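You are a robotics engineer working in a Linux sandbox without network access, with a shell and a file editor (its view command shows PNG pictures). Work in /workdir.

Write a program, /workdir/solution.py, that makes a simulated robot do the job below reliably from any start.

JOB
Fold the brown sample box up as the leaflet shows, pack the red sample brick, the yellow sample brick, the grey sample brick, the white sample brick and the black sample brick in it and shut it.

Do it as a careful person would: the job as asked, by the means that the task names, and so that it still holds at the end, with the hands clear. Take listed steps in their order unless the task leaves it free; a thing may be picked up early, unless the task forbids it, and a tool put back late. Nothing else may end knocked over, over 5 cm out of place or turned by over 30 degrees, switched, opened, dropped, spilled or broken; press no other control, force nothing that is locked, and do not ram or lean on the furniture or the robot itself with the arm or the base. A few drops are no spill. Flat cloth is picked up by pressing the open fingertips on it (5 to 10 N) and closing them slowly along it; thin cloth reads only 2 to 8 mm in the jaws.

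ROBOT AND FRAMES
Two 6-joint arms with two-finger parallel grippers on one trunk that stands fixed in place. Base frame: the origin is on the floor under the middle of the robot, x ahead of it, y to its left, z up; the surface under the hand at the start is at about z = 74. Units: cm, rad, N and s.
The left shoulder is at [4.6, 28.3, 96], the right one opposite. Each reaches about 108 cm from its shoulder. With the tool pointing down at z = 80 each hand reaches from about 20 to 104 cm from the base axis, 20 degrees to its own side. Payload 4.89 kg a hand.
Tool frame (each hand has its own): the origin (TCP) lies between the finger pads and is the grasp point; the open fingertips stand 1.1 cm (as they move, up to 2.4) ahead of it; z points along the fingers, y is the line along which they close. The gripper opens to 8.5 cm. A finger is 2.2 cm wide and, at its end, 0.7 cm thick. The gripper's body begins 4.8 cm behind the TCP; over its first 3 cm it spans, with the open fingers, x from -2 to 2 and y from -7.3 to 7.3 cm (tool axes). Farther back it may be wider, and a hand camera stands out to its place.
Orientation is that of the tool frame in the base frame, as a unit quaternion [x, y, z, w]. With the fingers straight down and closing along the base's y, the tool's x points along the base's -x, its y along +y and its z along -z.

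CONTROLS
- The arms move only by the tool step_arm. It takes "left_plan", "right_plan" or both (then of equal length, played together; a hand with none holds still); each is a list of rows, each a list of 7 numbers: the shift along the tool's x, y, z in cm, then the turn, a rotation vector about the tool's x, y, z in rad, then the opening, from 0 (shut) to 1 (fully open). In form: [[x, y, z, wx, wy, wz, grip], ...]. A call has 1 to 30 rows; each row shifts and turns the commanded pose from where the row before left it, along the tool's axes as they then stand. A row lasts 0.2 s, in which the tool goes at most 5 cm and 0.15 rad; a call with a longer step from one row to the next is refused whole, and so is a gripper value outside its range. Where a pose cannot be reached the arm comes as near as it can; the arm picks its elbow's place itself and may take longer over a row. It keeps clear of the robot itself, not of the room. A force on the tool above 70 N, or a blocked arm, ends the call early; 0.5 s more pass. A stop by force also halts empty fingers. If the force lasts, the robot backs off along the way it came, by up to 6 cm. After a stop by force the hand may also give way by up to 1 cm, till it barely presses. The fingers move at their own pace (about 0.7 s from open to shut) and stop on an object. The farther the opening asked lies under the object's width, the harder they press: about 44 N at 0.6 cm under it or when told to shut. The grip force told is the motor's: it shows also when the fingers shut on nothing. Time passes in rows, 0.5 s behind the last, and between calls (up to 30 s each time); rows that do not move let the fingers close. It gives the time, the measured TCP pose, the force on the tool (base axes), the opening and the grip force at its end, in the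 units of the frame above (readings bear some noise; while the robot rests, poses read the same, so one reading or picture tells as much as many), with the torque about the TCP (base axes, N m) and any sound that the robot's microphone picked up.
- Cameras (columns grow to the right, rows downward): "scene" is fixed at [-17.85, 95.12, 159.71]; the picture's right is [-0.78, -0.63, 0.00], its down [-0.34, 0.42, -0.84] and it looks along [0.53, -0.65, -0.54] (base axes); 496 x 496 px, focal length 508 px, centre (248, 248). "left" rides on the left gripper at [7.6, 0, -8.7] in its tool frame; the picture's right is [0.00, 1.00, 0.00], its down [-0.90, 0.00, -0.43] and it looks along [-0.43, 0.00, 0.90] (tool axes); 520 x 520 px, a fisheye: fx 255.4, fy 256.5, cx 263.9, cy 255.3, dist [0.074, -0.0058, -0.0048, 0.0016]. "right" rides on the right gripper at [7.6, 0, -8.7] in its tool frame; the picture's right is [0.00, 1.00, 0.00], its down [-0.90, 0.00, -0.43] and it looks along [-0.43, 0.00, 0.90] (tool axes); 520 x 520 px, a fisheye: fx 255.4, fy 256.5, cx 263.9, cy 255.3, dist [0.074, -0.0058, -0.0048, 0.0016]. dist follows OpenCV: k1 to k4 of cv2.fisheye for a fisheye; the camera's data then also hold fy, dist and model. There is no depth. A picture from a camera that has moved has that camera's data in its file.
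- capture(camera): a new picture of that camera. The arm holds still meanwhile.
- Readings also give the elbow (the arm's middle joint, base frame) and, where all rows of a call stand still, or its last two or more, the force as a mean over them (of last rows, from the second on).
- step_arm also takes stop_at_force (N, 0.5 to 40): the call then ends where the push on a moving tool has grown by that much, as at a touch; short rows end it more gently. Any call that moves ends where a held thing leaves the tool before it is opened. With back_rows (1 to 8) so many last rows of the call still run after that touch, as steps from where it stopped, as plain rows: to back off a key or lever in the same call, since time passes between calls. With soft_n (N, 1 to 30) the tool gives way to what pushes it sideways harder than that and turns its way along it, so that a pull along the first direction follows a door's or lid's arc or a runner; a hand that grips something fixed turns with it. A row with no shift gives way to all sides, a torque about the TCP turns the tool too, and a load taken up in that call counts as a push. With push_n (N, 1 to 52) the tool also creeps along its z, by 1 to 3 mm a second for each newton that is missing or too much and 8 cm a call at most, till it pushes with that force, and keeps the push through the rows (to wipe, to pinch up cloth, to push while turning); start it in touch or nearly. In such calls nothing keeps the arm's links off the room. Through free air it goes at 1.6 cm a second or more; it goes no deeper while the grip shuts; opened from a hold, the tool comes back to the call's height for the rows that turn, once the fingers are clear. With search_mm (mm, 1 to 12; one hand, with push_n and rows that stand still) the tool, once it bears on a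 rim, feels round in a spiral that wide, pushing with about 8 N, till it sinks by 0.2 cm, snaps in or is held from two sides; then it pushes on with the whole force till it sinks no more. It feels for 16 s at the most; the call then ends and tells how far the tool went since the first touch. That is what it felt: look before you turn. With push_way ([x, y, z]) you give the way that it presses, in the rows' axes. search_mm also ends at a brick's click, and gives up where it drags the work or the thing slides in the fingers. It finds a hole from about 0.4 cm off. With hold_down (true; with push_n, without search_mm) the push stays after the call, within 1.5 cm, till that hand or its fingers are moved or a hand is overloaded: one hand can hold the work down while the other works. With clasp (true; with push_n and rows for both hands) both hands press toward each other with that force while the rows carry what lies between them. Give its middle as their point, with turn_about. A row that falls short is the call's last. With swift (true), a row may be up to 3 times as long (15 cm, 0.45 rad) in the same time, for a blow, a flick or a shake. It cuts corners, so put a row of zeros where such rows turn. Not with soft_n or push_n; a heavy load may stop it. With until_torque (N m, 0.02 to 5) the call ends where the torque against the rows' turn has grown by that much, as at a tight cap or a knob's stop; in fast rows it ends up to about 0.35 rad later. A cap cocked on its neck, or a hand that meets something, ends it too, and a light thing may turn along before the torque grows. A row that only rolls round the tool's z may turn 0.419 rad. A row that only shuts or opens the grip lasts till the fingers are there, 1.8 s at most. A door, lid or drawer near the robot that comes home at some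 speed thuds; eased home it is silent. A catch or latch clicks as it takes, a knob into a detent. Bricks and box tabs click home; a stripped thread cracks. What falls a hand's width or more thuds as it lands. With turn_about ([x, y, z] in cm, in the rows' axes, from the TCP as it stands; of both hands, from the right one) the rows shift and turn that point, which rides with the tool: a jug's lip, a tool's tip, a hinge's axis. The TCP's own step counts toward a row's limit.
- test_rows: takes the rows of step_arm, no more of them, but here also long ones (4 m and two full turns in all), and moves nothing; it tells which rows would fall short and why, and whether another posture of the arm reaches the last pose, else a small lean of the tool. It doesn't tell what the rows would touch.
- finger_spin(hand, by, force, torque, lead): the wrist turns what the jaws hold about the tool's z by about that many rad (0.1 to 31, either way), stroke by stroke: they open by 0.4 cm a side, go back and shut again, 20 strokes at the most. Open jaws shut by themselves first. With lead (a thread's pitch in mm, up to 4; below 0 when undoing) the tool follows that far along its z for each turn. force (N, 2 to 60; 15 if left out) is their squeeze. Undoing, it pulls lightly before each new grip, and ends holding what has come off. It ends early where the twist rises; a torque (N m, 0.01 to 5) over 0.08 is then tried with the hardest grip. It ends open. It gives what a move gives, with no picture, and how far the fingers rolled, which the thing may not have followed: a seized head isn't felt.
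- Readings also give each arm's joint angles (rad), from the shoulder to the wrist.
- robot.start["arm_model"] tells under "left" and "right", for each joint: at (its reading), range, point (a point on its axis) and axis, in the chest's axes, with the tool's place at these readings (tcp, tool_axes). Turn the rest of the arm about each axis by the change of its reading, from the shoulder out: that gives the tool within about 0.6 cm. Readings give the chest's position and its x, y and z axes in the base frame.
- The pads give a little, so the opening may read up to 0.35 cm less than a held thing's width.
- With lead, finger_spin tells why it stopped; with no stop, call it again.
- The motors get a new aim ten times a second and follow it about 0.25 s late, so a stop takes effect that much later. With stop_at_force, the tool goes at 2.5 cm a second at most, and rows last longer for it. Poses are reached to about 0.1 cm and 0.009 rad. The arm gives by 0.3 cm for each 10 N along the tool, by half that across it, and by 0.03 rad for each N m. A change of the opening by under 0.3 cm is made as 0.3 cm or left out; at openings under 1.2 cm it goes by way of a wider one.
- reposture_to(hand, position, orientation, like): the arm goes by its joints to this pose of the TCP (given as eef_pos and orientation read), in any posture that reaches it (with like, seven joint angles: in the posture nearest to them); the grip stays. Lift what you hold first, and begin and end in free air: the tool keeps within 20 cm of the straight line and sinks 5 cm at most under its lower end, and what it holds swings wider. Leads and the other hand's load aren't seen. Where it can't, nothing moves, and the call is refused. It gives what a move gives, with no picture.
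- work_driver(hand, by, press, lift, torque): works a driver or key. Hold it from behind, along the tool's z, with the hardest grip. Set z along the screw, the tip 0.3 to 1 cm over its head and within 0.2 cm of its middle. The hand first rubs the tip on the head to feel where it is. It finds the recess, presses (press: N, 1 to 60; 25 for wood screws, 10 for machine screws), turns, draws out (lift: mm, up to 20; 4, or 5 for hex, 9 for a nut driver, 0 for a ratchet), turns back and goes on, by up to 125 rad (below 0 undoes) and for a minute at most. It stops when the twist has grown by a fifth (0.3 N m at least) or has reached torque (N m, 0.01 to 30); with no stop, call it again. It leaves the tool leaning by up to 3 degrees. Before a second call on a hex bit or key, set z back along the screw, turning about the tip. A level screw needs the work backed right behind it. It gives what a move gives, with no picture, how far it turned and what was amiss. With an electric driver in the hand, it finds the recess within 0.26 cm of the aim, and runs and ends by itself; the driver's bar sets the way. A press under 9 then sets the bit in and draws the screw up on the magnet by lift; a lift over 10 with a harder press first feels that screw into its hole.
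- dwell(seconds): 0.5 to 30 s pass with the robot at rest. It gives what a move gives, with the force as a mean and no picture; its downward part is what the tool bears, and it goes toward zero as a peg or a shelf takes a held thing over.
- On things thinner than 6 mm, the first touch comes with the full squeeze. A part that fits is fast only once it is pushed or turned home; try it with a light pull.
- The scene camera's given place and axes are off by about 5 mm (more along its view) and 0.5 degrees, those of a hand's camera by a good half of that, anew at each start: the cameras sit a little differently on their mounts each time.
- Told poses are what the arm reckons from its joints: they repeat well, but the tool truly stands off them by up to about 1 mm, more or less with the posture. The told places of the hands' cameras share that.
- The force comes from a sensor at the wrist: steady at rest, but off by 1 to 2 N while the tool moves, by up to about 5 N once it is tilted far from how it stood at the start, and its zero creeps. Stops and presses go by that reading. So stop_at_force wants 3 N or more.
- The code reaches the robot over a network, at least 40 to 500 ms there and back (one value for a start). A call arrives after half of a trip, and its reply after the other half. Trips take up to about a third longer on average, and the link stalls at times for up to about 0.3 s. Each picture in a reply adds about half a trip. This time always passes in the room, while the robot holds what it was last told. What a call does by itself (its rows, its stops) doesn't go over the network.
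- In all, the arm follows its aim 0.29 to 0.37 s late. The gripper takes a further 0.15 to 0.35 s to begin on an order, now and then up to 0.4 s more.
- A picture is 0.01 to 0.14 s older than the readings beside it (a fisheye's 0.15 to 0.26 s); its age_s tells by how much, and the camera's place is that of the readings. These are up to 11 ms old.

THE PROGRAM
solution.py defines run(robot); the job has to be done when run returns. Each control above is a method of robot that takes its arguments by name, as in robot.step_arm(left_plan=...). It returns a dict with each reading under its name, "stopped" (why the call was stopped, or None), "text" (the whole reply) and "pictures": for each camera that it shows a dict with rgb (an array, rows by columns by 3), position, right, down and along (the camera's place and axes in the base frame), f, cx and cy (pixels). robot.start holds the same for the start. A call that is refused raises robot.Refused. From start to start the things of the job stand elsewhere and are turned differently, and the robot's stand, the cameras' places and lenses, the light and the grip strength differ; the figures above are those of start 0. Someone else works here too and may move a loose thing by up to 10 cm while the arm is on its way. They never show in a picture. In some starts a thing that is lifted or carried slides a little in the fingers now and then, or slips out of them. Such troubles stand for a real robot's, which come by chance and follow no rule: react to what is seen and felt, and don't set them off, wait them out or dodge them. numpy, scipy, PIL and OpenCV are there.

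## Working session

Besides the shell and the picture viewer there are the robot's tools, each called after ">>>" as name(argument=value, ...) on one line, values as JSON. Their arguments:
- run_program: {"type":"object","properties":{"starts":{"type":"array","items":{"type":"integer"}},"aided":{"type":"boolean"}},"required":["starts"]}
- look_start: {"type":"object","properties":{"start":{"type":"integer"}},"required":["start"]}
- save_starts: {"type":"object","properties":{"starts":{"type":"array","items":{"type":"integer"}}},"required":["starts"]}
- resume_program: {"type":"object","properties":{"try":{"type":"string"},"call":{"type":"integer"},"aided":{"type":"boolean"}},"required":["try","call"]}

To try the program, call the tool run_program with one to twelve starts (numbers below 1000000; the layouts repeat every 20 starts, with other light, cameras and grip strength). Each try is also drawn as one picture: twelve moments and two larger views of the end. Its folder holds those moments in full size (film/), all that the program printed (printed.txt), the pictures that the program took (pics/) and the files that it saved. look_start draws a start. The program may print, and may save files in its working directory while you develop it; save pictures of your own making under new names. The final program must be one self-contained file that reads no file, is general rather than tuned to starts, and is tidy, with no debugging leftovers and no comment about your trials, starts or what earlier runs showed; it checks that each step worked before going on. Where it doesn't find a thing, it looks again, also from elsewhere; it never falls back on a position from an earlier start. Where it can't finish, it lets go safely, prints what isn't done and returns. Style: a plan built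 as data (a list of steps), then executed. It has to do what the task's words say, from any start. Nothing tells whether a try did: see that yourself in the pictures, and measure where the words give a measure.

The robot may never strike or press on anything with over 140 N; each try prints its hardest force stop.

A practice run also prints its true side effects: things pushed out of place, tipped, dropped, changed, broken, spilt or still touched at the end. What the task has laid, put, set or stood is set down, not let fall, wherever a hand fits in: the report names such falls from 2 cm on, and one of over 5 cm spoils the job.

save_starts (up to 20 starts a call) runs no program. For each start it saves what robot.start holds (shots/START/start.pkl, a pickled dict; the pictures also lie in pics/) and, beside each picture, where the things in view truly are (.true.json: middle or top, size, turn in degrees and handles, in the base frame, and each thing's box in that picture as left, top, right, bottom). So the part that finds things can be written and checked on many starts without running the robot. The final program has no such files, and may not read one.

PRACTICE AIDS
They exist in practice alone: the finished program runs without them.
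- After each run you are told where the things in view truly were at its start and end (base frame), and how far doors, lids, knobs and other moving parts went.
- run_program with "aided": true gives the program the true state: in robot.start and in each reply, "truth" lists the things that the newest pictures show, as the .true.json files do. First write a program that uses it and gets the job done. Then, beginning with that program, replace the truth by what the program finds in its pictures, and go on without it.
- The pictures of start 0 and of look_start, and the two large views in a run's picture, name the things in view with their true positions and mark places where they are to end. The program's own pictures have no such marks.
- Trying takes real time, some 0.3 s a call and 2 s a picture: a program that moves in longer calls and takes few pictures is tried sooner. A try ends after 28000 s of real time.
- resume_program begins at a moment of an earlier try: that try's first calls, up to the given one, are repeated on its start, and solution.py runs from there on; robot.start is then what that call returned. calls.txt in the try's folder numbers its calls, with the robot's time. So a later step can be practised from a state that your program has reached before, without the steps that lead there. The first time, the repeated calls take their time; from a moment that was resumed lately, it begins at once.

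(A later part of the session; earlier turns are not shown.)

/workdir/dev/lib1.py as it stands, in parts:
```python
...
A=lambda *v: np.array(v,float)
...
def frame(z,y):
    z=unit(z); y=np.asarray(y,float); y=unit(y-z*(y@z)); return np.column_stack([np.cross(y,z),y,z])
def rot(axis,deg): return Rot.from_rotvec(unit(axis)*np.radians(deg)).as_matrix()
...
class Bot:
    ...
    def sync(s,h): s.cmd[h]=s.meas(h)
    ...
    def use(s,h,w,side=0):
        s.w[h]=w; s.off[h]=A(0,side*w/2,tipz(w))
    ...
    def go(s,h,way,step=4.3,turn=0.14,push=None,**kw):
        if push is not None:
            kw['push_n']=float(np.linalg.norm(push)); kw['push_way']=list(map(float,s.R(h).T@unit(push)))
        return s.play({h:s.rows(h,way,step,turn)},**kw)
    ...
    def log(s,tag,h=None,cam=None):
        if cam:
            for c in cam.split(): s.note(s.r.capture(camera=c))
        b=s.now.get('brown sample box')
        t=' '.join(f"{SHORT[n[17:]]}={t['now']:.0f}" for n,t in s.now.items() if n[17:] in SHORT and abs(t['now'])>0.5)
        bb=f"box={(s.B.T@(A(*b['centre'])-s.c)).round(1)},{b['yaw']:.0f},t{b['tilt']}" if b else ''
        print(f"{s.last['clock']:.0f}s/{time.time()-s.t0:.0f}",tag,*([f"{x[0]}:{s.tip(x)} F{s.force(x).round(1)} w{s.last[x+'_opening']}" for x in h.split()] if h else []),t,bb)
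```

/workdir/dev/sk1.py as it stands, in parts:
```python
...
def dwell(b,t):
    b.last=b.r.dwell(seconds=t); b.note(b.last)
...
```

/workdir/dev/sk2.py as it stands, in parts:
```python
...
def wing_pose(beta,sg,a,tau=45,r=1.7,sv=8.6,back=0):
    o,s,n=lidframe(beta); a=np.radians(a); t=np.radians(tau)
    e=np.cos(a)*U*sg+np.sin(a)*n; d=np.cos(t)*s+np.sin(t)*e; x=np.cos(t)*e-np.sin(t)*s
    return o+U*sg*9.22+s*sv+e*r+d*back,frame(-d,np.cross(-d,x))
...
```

```bash
cd /workdir; tail -3 runs/021_start3/calls.txt; grep -E "ear|pinch|under" runs/021_start3/printed.txt | cut -c1-150; cat > dev/e17.py <<'EOF'
def wing2(b,h,sg,b0,b1,top=125):
    b.use(h,6); b.off[h]=A(0,0,2.4)
    b.go(h,[wing_pose(b0,sg,0,back=7),wing_pose(b0,sg,0)]); b.log('at wing',h,cam=h)
    b.go(h,[(*wing_pose(b0,sg,0),0)]*4); b.log('clamp',h)
    for aa in ((15,30,45,60),(75,90,100),(110,120,top)):
        b.go(h,[wing_pose(b0+(b1-b0)*min(1,a/60),sg,a) for a in aa]); b.log('wing%d'%aa[-1],h)
    dwell(b,4); b.log('held',h,cam='scene')
    b.go(h,[wing_pose(b1,sg,a) for a in (110,95)]+[wing_pose(b0,sg,75)])
    b.go(h,[(*wing_pose(b0,sg,75),3)]*3+[wing_pose(b0,sg,75,back=8)]); b.log('free',h)
def run(robot):
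    b=Bot(robot)
    b.c=A(48.8,-3.9,74)
    wing2(b,'right',1,38,50)
    b.go('right',[(A(25,5,25),frame(-Z,-U))]); b.log('',cam='right')
EOF
cat dev/lib1.py dev/sk1.py dev/sk2.py dev/e17.py > solution.py
```

```text
165 380.0 s step_arm
166 381.9 s step_arm
167 382.3 s capture
252s/12 ear swept r:[6.53 6.59 2.31] F[-0.6  1.1 -0.7] w6.01 Ls=90 RBe=116 LBe=64 Rs=89 LFe=90 Iw=95 Wt=84 box=[0.  0.  0.2],-89,t0
254s/14 ear 135 r:[7.03 5.86 2.31] F[ 0.1  1.2 -0.9] w3.41 Ls=90 RBe=130 Rs=89 LBe=64 LFe=90 Iw=95 Wt=84 Fw=89 box=[-0.  -0.1  0.2],-89,t0
256s/17 ear 150 r:[7.67 5.26 2.32] F[ 1.5  1.6 -0.6] w2.27 Ls=90 RBe=145 Rs=89 LBe=64 LFe=90 Iw=95 Wt=84 Fw=89 box=[-0.  -0.1  0.2],-89,t0
257s/19 ear 160 r:[8.37 5.03 2.31] F[ 3.3  2.9 -0.1] w1.48 Ls=90 RBe=158 Rs=90 LBe=64 LFe=90 Iw=95 Wt=84 Fw=89 box=[-0.1 -0.2  0.2],-89,t0
263s/24 ear held r:[8.37 5.02 2.31] F[ 3.4  2.1 -0.4] w1.48 Ls=90 RBe=158 Rs=90 LBe=64 LFe=90 Iw=95 Wt=84 Fw=89 box=[-0.1 -0.2  0.1],-89,t0
265s/28 ear done Ls=90 LBe=64 RBe=93 LFe=90 Rs=92 Iw=95 Wt=84 Fw=89 box=[0.  0.  0.2],-88,t0
270s/33 pinch r:[9.65 1.99 0.97] F[-1.2  0.7 -0.1] w0.29 Ls=90 Rs=91 RBe=93 LBe=64 LFe=90 Iw=95 Wt=84 Fw=89 box=[0.  0.  0.2],-88,t0
279s/43 ear swept l:[-6.68  6.6   2.45] F[-0.1  1.3  0.3] w6.01 Rs=90 LBe=119 RBe=93 Ls=90 Iw=95 Wt=84 Fw=89 box=[ 0.1 -0.1  0.2],-88,t0
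280s/45 ear 135 l:[-7.1   5.81  2.41] F[-0.1  1.2  0.1] w3.41 Rs=90 LBe=134 RBe=93 Ls=90 Iw=95 Wt=84 Fw=89 box=[ 0.1 -0.1  0.2],-88,t0
282s/47 ear 150 l:[-7.75  5.25  2.45] F[0.9 0.3 0.8] w2.24 Rs=90 LBe=150 RBe=93 Ls=90 Iw=95 Wt=84 Fw=89 box=[0.  0.  0.2],-88,t0
284s/48 ear 160 l:[-8.29  4.96  2.41] F[0.4 1.1 0.5] w1.44 Rs=90 LBe=160 Ls=90 RBe=93 Iw=95 Wt=84 Fw=89 box=[-0.  -0.1  0.2],-88,t0
289s/54 ear held l:[-8.3   4.95  2.41] F[0.4 0.9 0.5] w1.44 Rs=90 LBe=160 Ls=90 RBe=93 Iw=95 Wt=84 Fw=89 box=[-0.  -0.1  0.2],-88,t0
292s/57 ear done Rs=90 RBe=93 LBe=95 Ls=91 Iw=95 Wt=84 Fw=89 box=[0.  0.  0.2],-88,t0
296s/63 under l:[-12.02  19.93   0.7 ] F[-3.7  0.   1. ] w0.0 Rs=90 RBe=93 Bw=-1 Iw=95 Wt=84 Fw=89 LBe=95 box=[0.  0.2 1.7],-88,t9
```

>>> resume_program(try="021_start3", call=166, aided=true)

```text
start 3: the program ran to its end; ended at 407 s after 12 calls; force stops 0; side effects: none; picture: runs/022_start3/film.png
truly, at the start (base frame, cm): brown sample box middle [48.6, -4.0, 74.1], turned -88.0 degrees; red sample brick middle [54.6, -27.9, 74.9], turned 36.0 degrees; brown sample box inside top [48.8, -4.0, 74.3], turned -88.0 degrees; yellow sample brick middle [44.5, -26.2, 74.9], turned 2.0 degrees; grey sample brick middle [63.9, -21.0, 74.9], turned -35.0 degrees; white sample brick middle [55.2, 24.6, 74.9], turned 44.0 degrees; black sample brick middle [46.6, 21.9, 74.9], turned -162.0 degrees; leaflet middle [76.5, 35.3, 87.3], turned -101.0 degrees; brown sample box left lid wing middle [67.6, 7.6, 74.1], turned to 0.0 degrees (shut 90.0, open 0.0); brown sample box left back ear middle [57.9, 8.3, 74.1], turned to 0.0 degrees (shut 90.0, open 0.0); brown sample box right back ear middle [58.7, -15.7, 74.1], turned to 0.0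 degrees (shut 90.0, open 0.0); brown sample box right side middle [49.0, -16.0, 74.1], turned to 0.0 degrees (shut 90.0, open 0.0); brown sample box left side middle [48.2, 8.0, 74.1], turned to 0.0 degrees (shut 90.0, open 0.0); brown sample box right lid wing middle [68.3, -14.4, 74.1], turned to 0.0 degrees (shut 90.0, open 0.0); brown sample box lid middle [67.6, -3.4, 74.1], turned to 0.0 degrees (shut 90.0, open 0.0); brown sample box right front ear middle [39.0, -16.4, 74.1], turned to -0.0 degrees (shut 90.0, open 0.0)
truly, at the end (base frame, cm): brown sample box middle [48.9, -3.5, 74.1], turned -89.0 degrees; red sample brick middle [49.1, -3.5, 75.2], turned 2.0 degrees; brown sample box inside top [49.1, -3.5, 74.3], turned -89.0 degrees; yellow sample brick middle [49.2, -7.0, 75.2], turned 2.0 degrees; grey sample brick middle [49.3, -10.5, 75.2], turned 2.0 degrees; white sample brick middle [48.9, -0.3, 75.2], turned 2.0 degrees; black sample brick middle [48.9, 3.3, 75.2], turned -177.0 degrees; brown sample box left side middle [48.7, 6.1, 76.5], turned to 90.7 degrees (shut 90.0, open 0.0); brown sample box left lid wing middle [65.4, 7.7, 81.5], turned to 0.7 degrees (shut 90.0, open 0.0); brown sample box right lid wing middle [64.8, -13.0, 82.9], turned to 71.1 degrees (shut 90.0, open 0.0); brown sample box left front ear middle [41.7, 3.1, 76.5], turned to 89.6 degrees (shut 90.0, open 0.0); brown sample box left back ear middle [55.6, 3.6, 76.5], turned to 94.5 degrees (shut 90.0, open 0.0); brown sample box right side middle [49.0, -13.1, 76.5], turned to 90.6 degrees (shut 90.0, open 0.0); brown sample box wall top middle [41.8, -3.6, 78.9], turned to 83.7 degrees (shut 90.0, open 0.0); brown sample box right back ear middle [55.9, -10.4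, 76.5], turned to 92.8 degrees (shut 90.0, open 0.0); brown sample box inner wall middle [42.2, -3.6, 76.6], turned to 95.4 degrees (shut 90.0, open 0.0)
truly, parts that move: brown sample box left lid wing turns from 90 (shut) to 0 (open) degrees: 0 at the start, 0 to 5.9 on the way, 0.7 at the end; brown sample box left back ear turns from 90 (shut) to 0 (open) degrees: 0 at the start, 0 to 160.5 on the way, 94.5 at the end; brown sample box right back ear turns from 90 (shut) to 0 (open) degrees: 0 at the start, 0 to 157.6 on the way, 92.8 at the end; brown sample box right side turns from 90 (shut) to 0 (open) degrees: 0 at the start, 0 to 91.7 on the way, 90.6 at the end; brown sample box left side turns from 90 (shut) to 0 (open) degrees: 0 at the start, 0 to 90.7 on the way, 90.7 at the end; brown sample box right lid wing turns from 90 (shut) to 0 (open) degrees: 0 at the start, 0 to 123 on the way, 71.1 at the end; brown sample box lid turns from 90 (shut) to 0 (open) degrees: 0 at the start, -0.8 to 8.9 on the way, -0.8 at the end; brown sample box right front ear turns from 90 (shut) to 0 (open) degrees: -0 at the start, -0 to 90.7 on the way, 89.6 at the end
385s/4 at wing r:[10.91 17.96  8.36] F[-0.7  2.6  0.7] w6.01 RBe=93 Bw=38 Rs=91 Lw=1 LBe=95 Ls=91 LFe=90 box=[0.  0.  0.1],-88,t0
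388s/8 clamp r:[10.91 17.97  8.4 ] F[-0.8  2.6  0.7] w0.33 RBe=93 Bw=38 Rs=91 Lw=1 LBe=95 Ls=91 LFe=90 box=[0.  0.  0.1],-88,t0
390s/16 wing60 r:[10.07 14.94 11.36] F[ 0.3  1.1 -0.4] w0.33 Rw=58 RBe=93 Bw=50 Rs=91 Lw=1 LBe=94 Ls=91 Wt=84 box=[-0.4  0.2  0.2],-89,t0
393s/23 wing100 r:[ 8.91 14.78 11.49] F[-0.6  0.1  0. ] w0.33 Rw=98 Lid=1 RBe=93 Bw=49 Rs=91 Lw=1 LBe=94 Ls=91 Wt=84 box=[-0.5  0.2  0.1],-90,t0
394s/29 wing125 r:[ 8.25 14.92 11.31] F[-0.2 -0.7  0.5] w0.33 Rw=123 Lid=1 RBe=93 Bw=49 Rs=91 Lw=1 LBe=94 Ls=91 Wt=84 box=[-0.5  0.2  0.1],-90,t0
399s/41 held r:[ 8.26 14.91 11.3 ] F[-0.6 -0.1  0.1] w0.33 Rw=123 Lid=1 RBe=93 Bw=49 Rs=91 Lw=1 LBe=94 Ls=91 box=[-0.5  0.1  0.1],-90,t0
404s/54 free r:[11.16 18.05 17.44] F[-0.1  0.4 -0.3] w3.0 Rw=71 Lid=-1 RBe=93 Bw=39 Ls=91 Rs=91 Lw=1 LFe=90 box=[-0.4  0.1  0.1],-89,t0
406s/57  Ls=91 Lw=1 Rw=71 LFe=90 LBe=94 Rs=91 Wt=84 RBe=93 Iw=95 box=[-0.4  0.1  0.1],-89,t0
```

```bash
cd /workdir; tail -3 runs/022_start3/calls.txt; cat >> dev/sk2.py <<'EOF'
def wing2(b,h,sg,b0,b1,top=125,tau=40):
    b.use(h,6); b.off[h]=A(0,0,2.4)
    W=lambda be,a,**k: wing_pose(be,sg,a,tau=tau,**k)
    b.go(h,[W(b0,0,back=7),W(b0,0)]); b.log('at wing',h,cam=h)
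    b.go(h,[(*W(b0,0),0)]*4); b.log('clamp',h)
    b.go(h,[W(b0+(b1-b0)*min(1,a/60),a) for a in np.linspace(0,top,10)[1:]]); b.log('wing',h)
    dwell(b,4); b.log('held',h,cam='scene')
    b.go(h,[W(b1,a) for a in (110,95)]+[W(b0,75)])
    b.go(h,[(*W(b0,75),3)]*3+[W(b0,75,back=8)]); b.log('free',h)
def rebase(b,c,yaw):
    b.c=A(c[0],c[1],74); b.B=rot(Z,yaw)
EOF
cat > dev/e18.py <<'EOF'
def run(robot):
    b=Bot(robot)
    b.go('right',[(A(35,5,25),)])
    H='left'; RH=frame(-Z,-V); b.use(H,3); b.off[H]=A(0,0,2.4); G=A(0,-7.07,1.2)
    b.go(H,[(G+Z*12,frame(-Z,-U)),(G+Z*9,RH)]); b.sync(H); b.go(H,[(G,RH)]+[(G,RH,0)]*4); b.log('pinch',H)
    b.go(H,[(G+Z*0.7,)]); b.log('lift',H)
    c0=b.c.copy()
    for k in (1,2,3):
        rebase(b,c0+(A(55,0,74)-c0)*k/3,-89-91*k/3); b.go(H,[(G+Z*0.7,RH)],step=2,turn=0.1)
    b.go(H,[(G,RH)]); b.log('moved',H,cam='scene')
    b.go('right',[(A(-18,22,30),frame(-Z,V))])
    wing2(b,'right',-1,39,55)
    b.go('right',[(A(-5,25,32),frame(-Z,V))]); b.log('',cam='right')
EOF
cat dev/lib1.py dev/sk1.py dev/sk2.py dev/e18.py > solution.py
```

```text
176 404.4 s step_arm
177 406.3 s step_arm
178 406.6 s capture
```

>>> resume_program(try="022_start3", call=177, aided=true)

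```text
start 3: the program ran to its end; ended at 452 s after 20 calls; force stops 0; side effects: sample box front is still touched; sample box inner is still touched; picture: runs/023_start3/film.png
truly, at the start (base frame, cm): brown sample box middle [48.6, -4.0, 74.1], turned -88.0 degrees; red sample brick middle [54.6, -27.9, 74.9], turned 36.0 degrees; brown sample box inside top [48.8, -4.0, 74.3], turned -88.0 degrees; yellow sample brick middle [44.5, -26.2, 74.9], turned 2.0 degrees; grey sample brick middle [63.9, -21.0, 74.9], turned -35.0 degrees; white sample brick middle [55.2, 24.6, 74.9], turned 44.0 degrees; black sample brick middle [46.6, 21.9, 74.9], turned -162.0 degrees; leaflet middle [76.5, 35.3, 87.3], turned -101.0 degrees; brown sample box left lid wing middle [67.6, 7.6, 74.1], turned to 0.0 degrees (shut 90.0, open 0.0); brown sample box left back ear middle [57.9, 8.3, 74.1], turned to 0.0 degrees (shut 90.0, open 0.0); brown sample box right back ear middle [58.7, -15.7, 74.1], turned to 0.0 degrees (shut 90.0, open 0.0); brown sample box right side middle [49.0, -16.0, 74.1], turned to 0.0 degrees (shut 90.0, open 0.0); brown sample box left side middle [48.2, 8.0, 74.1], turned to 0.0 degrees (shut 90.0, open 0.0); brown sample box right lid wing middle [68.3, -14.4, 74.1], turned to 0.0 degrees (shut 90.0, open 0.0); brown sample box lid middle [67.6, -3.4, 74.1], turned to 0.0 degrees (shut 90.0, open 0.0); brown sample box right front ear middle [39.0, -16.4, 74.1], turned to -0.0 degrees (shut 90.0, open 0.0)
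truly, at the end (base frame, cm): brown sample box middle [54.9, 0.1, 74.2], turned -180.0 degrees; red sample brick middle [54.9, -0.1, 75.3], turned -89.0 degrees; brown sample box inside top [54.9, -0.1, 74.4], turned -180.0 degrees; yellow sample brick middle [51.4, -0.2, 75.3], turned -89.0 degrees; grey sample brick middle [47.9, -0.2, 75.3], turned -89.0 degrees; white sample brick middle [58.2, 0.0, 75.3], turned -89.0 degrees; black sample brick middle [61.7, 0.0, 75.3], turned 92.0 degrees; brown sample box inner wall middle [54.9, 6.9, 76.7], turned to 96.2 degrees (shut 90.0, open 0.0); brown sample box front wall middle [54.9, 7.5, 76.6], turned to 89.5 degrees (shut 90.0, open 0.0); brown sample box wall top middle [54.9, 7.2, 79.0], turned to 84.3 degrees (shut 90.0, open 0.0); brown sample box left side middle [64.5, 0.1, 76.6], turned to 90.6 degrees (shut 90.0, open 0.0); brown sample box right side middle [45.3, 0.1, 76.6], turned to 90.6 degrees (shut 90.0, open 0.0); brown sample box left back ear middle [61.9, -6.8, 76.5], turned to 94.4 degrees (shut 90.0, open 0.0); brown sample box right back ear middle [47.9, -6.9, 76.5], turned to 92.7 degrees (shut 90.0, open 0.0); brown sample box back wall middle [54.9, -9.2, 75.6], turned to 38.3 degrees (shut 90.0, open 0.0); brown sample box lid middle [54.9, -16.5, 81.2], turned to -0.8 degrees (shut 90.0, open 0.0)
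truly, parts that move: brown sample box left lid wing turns from 90 (shut) to 0 (open) degrees: 0 at the start, 0 to 0.7 on the way, 0.7 at the end; brown sample box left back ear turns from 90 (shut) to 0 (open) degrees: 0 at the start, 0 to 94.6 on the way, 94.4 at the end; brown sample box right back ear turns from 90 (shut) to 0 (open) degrees: 0 at the start, 0 to 92.9 on the way, 92.7 at the end; brown sample box right side turns from 90 (shut) to 0 (open) degrees: 0 at the start, 0 to 90.7 on the way, 90.6 at the end; brown sample box left side turns from 90 (shut) to 0 (open) degrees: 0 at the start, 0 to 90.7 on the way, 90.6 at the end; brown sample box right lid wing turns from 90 (shut) to 0 (open) degrees: 0 at the start, 0 to 123 on the way, 71.1 at the end; brown sample box lid turns from 90 (shut) to 0 (open) degrees: 0 at the start, -0.8 to 1.4 on the way, -0.8 at the end; brown sample box right front ear turns from 90 (shut) to 0 (open) degrees: -0 at the start, -0 to -0 on the way, -0 at the end
417s/8 pinch l:[-0.02 -7.07  1.26] F[-0.5 -1.1  3.5] w0.96 Iw=96 Fw=90 Wt=84 Ls=91 Rs=91 LBe=94 RBe=93 Bw=39 Lid=-1 box=[0.  0.  0.1],-89,t0
418s/10 lift l:[-0.11 -7.15  1.8 ] F[ 0.   0.5 -3.4] w0.96 Iw=96 Fw=90 Wt=84 Ls=91 Rs=91 LBe=94 RBe=93 Bw=39 Lid=-1 box=[-0.1 -0.1  0.6],-89,t1
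426s/26 moved l:[ 0.01 -7.15  1.38] F[-0.3 -0.2 -2.1] w0.96 Iw=96 Fw=90 Wt=84 Ls=91 Rs=91 LBe=94 RBe=93 Bw=38 box=[ 0.1 -0.1  0.2],-180,t0
   TEXT right hand out of reach, approached as far as the arm can: row 1 (row 1: joint 6 at its end (1 is at the shoulder); short by 1.2 cm and 0.087 rad)
433s/42 at wing r:[-17.87  21.79  28.78] F[-0.5 -0.2  0. ] w6.01 Iw=96 Fw=90 Wt=84 Ls=91 Rs=91 LBe=94 RBe=93 Bw=38 Lid=-1 box=[ 0.1 -0.1  0.2],-180,t0
436s/46 clamp r:[-17.88  21.8   28.79] F[-0.2 -0.2  0.1] w0.0 Iw=96 Fw=90 Wt=84 Ls=91 Rs=91 LBe=94 RBe=93 Bw=38 Lid=-1 box=[ 0.1 -0.1  0.2],-180,t0
   TEXT right hand out of reach, approached as far as the arm can: row 2 (row 2: joint 6 at its end (1 is at the shoulder); short by 0.6 cm and 0.14 rad)
438s/49 wing r:[-17.77  20.99  28.75] F[ 0.3 -0.3  0. ] w0.0 Iw=96 Fw=90 Wt=84 Ls=91 Rs=91 LBe=94 RBe=93 Bw=38 Lid=-1 box=[ 0.1 -0.1  0.2],-180,t0
442s/57 held r:[-17.77  20.97  28.74] F[-0.3 -0.1 -0.3] w0.0 Iw=96 Fw=90 Wt=84 Ls=91 Rs=91 LBe=94 RBe=93 Bw=38 Lid=-1 box=[ 0.1 -0.1  0.2],-180,t0
448s/66 free r:[-12.06  22.98  33.4 ] F[ 2.  -0.7 -0.8] w3.0 Iw=96 Fw=90 Wt=84 Ls=91 Rs=91 LBe=94 RBe=93 Bw=38 Lid=-1 box=[ 0.1 -0.1  0.2],-180,t0
451s/72  Iw=96 Fw=90 Wt=84 Ls=91 Rs=91 LBe=94 RBe=93 Bw=38 Lid=-1 box=[ 0.1 -0.1  0.2],-180,t0
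```

```bash
cd /workdir; ls; ls dev tmp runs; cat dev/lib1.py; cat dev/sk1.py
```

```text
dev
pics
runs
shots
solution.py
start0
tmp
dev:
e1.py
e10.py
e11.py
e12.py
e13.py
e14.py
e15.py
e16.py
e17.py
e18.py
e2.py
e3.py
e4.py
e5.py
e6.py
e7.py
e8.py
e9.py
lib0.py
lib1.py
sk1.py
sk2.py

runs:
002_start0
003_start0
004_start3
006_start23
006_start3
006_start43
006_start63
007_start23
007_start3
007_start43
008_start23
008_start3
008_start43
009_start23
009_start3
010_start23
010_start3
010_start43
011_start3
012_start3
013_start3
014_start3
015_start3
016_start3
017_start3
018_start3
019_start3
020_start3
021_start3
022_start3
023_start3

tmp:
a.png
mont.py
ortho.png
s0.png
scenes.png
vis.py
import numpy as np, cv2, time
from scipy.spatial.transform import Rotation as Rot
np.set_printoptions(precision=2,suppress=True,linewidth=200)
A=lambda *v: np.array(v,float)
def unit(v):
    v=np.asarray(v,float); return v/np.linalg.norm(v)
def frame(z,y):
    z=unit(z); y=np.asarray(y,float); y=unit(y-z*(y@z)); return np.column_stack([np.cross(y,z),y,z])
def rot(axis,deg): return Rot.from_rotvec(unit(axis)*np.radians(deg)).as_matrix()
def tipz(w): return 2.43-5.715*(1-np.sqrt(1-((w/2-0.6)/5.715)**2))
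SHORT={'right side':'Rs','left side':'Ls','right front ear':'RFe','left front ear':'LFe','right back ear':'RBe','left back ear':'LBe','front wall':'Fw','wall top':'Wt','inner wall':'Iw','back wall':'Bw','lid':'Lid','left lid wing':'Lw','right lid wing':'Rw','lid flap':'Fl'}
VAR={64.73:0,55.45:1,65.21:2,63.98:3,68.48:4,54.3:5,56.48:6,58.5:7,54.34:8,68.23:9,66.44:10,53.13:11}
H=('left','right')
class Bot:
    def __init__(s,robot):
        s.r=robot; s.last=robot.start; s.T={}; s.t0=time.time()
        s.var=VAR.get(robot.start['left_eef_pos'][0],0)
        s.note(robot.start)
        s.cmd={}; s.off={h:A(0,0,2.4) for h in H}; s.w={h:s.last[h+'_opening'] for h in H}
        for h in H: s.sync(h)
        if 'brown sample box' not in s.T: s.note(robot.capture(camera='scene'))
        s.setbox()
    def meas(s,h): return A(*s.last[h+'_eef_pos']),Rot.from_quat(s.last[h+'_orientation']).as_matrix()
    def sync(s,h): s.cmd[h]=s.meas(h)
    def note(s,r):
        s.now={t['name']:t for t in r.get('truth',[])}
        s.T.update(s.now)
    def setbox(s):
        b=s.T['brown sample box']; s.c=A(b['centre'][0],b['centre'][1],74.0); s.B=rot((0,0,1),b['yaw'])
    def local(s,pR): return s.B.T@(pR[0]-s.c),s.B.T@pR[1]
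    def tip(s,h):
        p,R=s.local(s.meas(h)); return p+R@s.off[h]
    def ctip(s,h):
        p,R=s.local(s.cmd[h]); return p+R@s.off[h]
    def R(s,h): return s.local(s.cmd[h])[1]
    def use(s,h,w,side=0):
        s.w[h]=w; s.off[h]=A(0,side*w/2,tipz(w))
    def rows(s,h,way,step=4.3,turn=0.14):
        p,R=s.local(s.cmd[h]); out=[]; off=s.off[h]; t=p+R@off
        for wp in way:
            q=np.asarray(wp[0],float); Q=R if len(wp)<2 or wp[1] is None else wp[1]
            if len(wp)>2: s.w[h]=wp[2]
            w=Rot.from_matrix(R.T@Q).as_rotvec()
            n=max(1,int(np.ceil(max(np.linalg.norm(q-t)/step,np.linalg.norm(w)/turn)-1e-6)))
            d=(q-t)/n
            for i in range(n):
                R2=R@Rot.from_rotvec(w/n).as_matrix(); t=t+d; p2=t-R2@off
                out.append([*map(float,R.T@(p2-p)),*map(float,w/n),float(np.clip(s.w[h]/8.5,0,1))])
                R=R2; p=p2
        return out
    def play(s,plans,**kw):
        n=max(len(r) for r in plans.values())
        plans={h:r+[[0,0,0,0,0,0,r[-1][6]]]*(n-len(r)) for h,r in plans.items()}
        for i in range(0,n,30):
            s.last=s.r.step_arm(**{h+'_plan':r[i:i+30] for h,r in plans.items()},**kw); s.note(s.last)
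            for h,r in plans.items():
                p,R=s.cmd[h]
                for row in r[i:i+30]:
                    p=p+R@A(*row[:3]); R=R@Rot.from_rotvec(row[3:6]).as_matrix()
                s.cmd[h]=(p,R)
                if s.last['stopped']: s.sync(h)
                elif 'push_n' in kw:
                    d=R@A(*kw.get('push_way',(0,0,1))); s.cmd[h]=(p+d*((s.meas(h)[0]-p)@d+kw['push_n']*(0.015+0.015*abs(d@R[:,2]))),R)
            for l in s.last['text'].split('\n'):
                if not l.startswith(('left_','right_','chest','clock','left joints','right joints')) and 'as much as was asked' not in l: print('   TEXT',l[:250])
            if s.last['stopped']: break
        return s.last
    def go(s,h,way,step=4.3,turn=0.14,push=None,**kw):
        if push is not None:
            kw['push_n']=float(np.linalg.norm(push)); kw['push_way']=list(map(float,s.R(h).T@unit(push)))
        return s.play({h:s.rows(h,way,step,turn)},**kw)
    def both(s,wl,wr,step=4.3,turn=0.14,**kw):
        return s.play({'left':s.rows('left',wl,step,turn),'right':s.rows('right',wr,step,turn)},**kw)
    def press(s,h,f,n=5,**kw):
        return s.go(h,[(s.ctip(h),)]*n,push=f,**kw)
    def force(s,h): return s.B.T@A(*s.last[h+'_contact_force'])
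    def log(s,tag,h=None,cam=None):
        if cam:
            for c in cam.split(): s.note(s.r.capture(camera=c))
        b=s.now.get('brown sample box')
        t=' '.join(f"{SHORT[n[17:]]}={t['now']:.0f}" for n,t in s.now.items() if n[17:] in SHORT and abs(t['now'])>0.5)
        bb=f"box={(s.B.T@(A(*b['centre'])-s.c)).round(1)},{b['yaw']:.0f},t{b['tilt']}" if b else ''
        print(f"{s.last['clock']:.0f}s/{time.time()-s.t0:.0f}",tag,*([f"{x[0]}:{s.tip(x)} F{s.force(x).round(1)} w{s.last[x+'_opening']}" for x in h.split()] if h else []),t,bb)
Z=A(0,0,1); U=A(1,0,0); V=A(0,1,0); MID=0.125
class Crease:
    def __init__(s,o,d,L,side=-1):
        s.o=A(o[0],o[1],MID); s.d=A(*d); s.L=L; s.side=side; s.ax=np.cross(Z,s.d)
    def at(s,r,a,t=0.0):
        sn,c=np.sin(np.radians(a)),np.cos(np.radians(a))
        return s.o+s.d*(r*c+t*sn)+Z*(r*sn-t*c)
    def tool(s,lean): return rot(s.ax,lean)@frame(-Z,s.d*s.side)
def hold(b,h,p,away,tilt=20,y=None,F=22):
    b.use(h,0); away=unit(away)
    R=rot(np.cross(Z,away),tilt)@frame(-Z,away if y is None else y)
    p=A(p[0],p[1],0.25)
    b.go(h,[(A(*b.ctip(h)[:2],max(10,b.ctip(h)[2])),),(p+Z*10,R),(p+Z*0.45,R)])
    b.press(h,(0,0,-F),6,hold_down=True)
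def unhold(b,h):
    b.sync(h); b.go(h,[(b.ctip(h)+Z*10,)])
def pry(b,h,c,F=15,top=32):
    b.use(h,8.5,c.side); R=c.tool(3)
    p=c.at(c.L+0.6,0); p[2]=0.3
    b.go(h,[(p+Z*9,R),(p,R)])
    b.press(h,(0,0,-4),6); z=b.tip(h)[2]
    p=c.at(c.L+0.05,0); p[2]=z-0.05
    b.go(h,[(p,)],step=0.3)
    b.press(h,-c.d*F,5); b.log('edge',h)
    t=b.ctip(h)
    b.go(h,[(t+c.at(c.L,a)-c.at(c.L,0),) for a in np.linspace(0,top,9)[1:]],push=-c.d*F); b.log('pry',h)
    b.sync(h)
    return z
def scoop(b,h,c,z,F=6,rest=8,w=6):
    b.go(h,[(b.tip(h)+c.d*1.5,)]); b.log('off')
    b.use(h,w,c.side); R=c.tool(12)
    p=c.at(c.L+0.8,0); p[2]=z+0.15
    b.go(h,[(p+Z*1.5,R),(p,R),(p-c.d*0.8,R)],step=1)
    b.press(h,-c.d*F,4); t=b.ctip(h)
    b.go(h,[(t+c.at(c.L,a+rest)-c.at(c.L,rest),c.tool(12+a*0.6)) for a in range(4,37,4)],push=-c.d*F); b.log('scoop',h)
    b.sync(h)
def bend(b,h,c,a0,a1,r=3.0,lean=None):
    b.go(h,[(c.at(r,a,MID),None if lean is None else c.tool(lean)) for a in np.linspace(a0,a1,max(2,int(abs(a1-a0)/10)+1))],step=0.8)
def dwell(b,t):
    b.last=b.r.dwell(seconds=t); b.note(b.last)
def camy(x): return np.cross(-Z,x)
def up(b,h,z=12):
    b.sync(h); t=b.ctip(h); b.go(h,[((t[0],t[1],max(z,t[2])),)])
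def park(b,h,sg):
    b.sync(h); t=b.ctip(h); b.go(h,[((t[0],t[1],max(12,t[2])),),((sg*22,t[1],20),)])
def side_wall(b,W,Hh,sg):
    hold(b,Hh,(-3*sg,0),-U*sg,20,y=camy(-U*sg))
    c=Crease((9.65*sg,0),U*sg,4.6,-sg)
    z=pry(b,W,c); scoop(b,W,c,z,w=5)
    bend(b,W,c,60,155); dwell(b,6); b.log('side held',W)
    bend(b,W,c,155,65); up(b,W); b.log('side')
def ear(b,h,sg,e,wend=2.3,ts=85):
    ys=-1
    R=frame(-Z,-U); side=1*sg
    def P(u,v): return A(sg*u,e*v,2.4)
    w=6.0
    b.use(h,w,side)
    u0=9.65+3.3*np.cos(np.radians(ts))
    def at(a,r=3.6):
        s,c=np.sin(np.radians(a)),np.cos(np.radians(a))
        cu=u0-r*s+0.125*c; cv=7.2+r*c+0.125*s
        return P(cu+(0.9 if a<80 else 0.9*max(0,(100-a)/20)),cv+1.1*min(1,s*2))
    b.go(h,[(at(-20)+Z*8,R),(at(-20),R)])
    b.go(h,[(at(a),) for a in range(-10,121,10)],step=0.8); b.log('ear swept',h)
    way=[]
    b.use(h,w,-side)
    b.go(h,[(P(u0+0.4,4.8),)],step=0.8); b.log('ear in',h)
    for ww in np.linspace(w,wend,4)[1:]:
        b.use(h,ww,-side); b.go(h,[(P(u0+0.15,4.8),)]*2)
    dwell(b,5); b.log('ear held',h)
    b.use(h,w,-side); b.go(h,[(P(u0+0.7,4.8),)]*3+[(P(u0+0.7,4.8)+Z*5,)],step=1); b.log('ear done')
```

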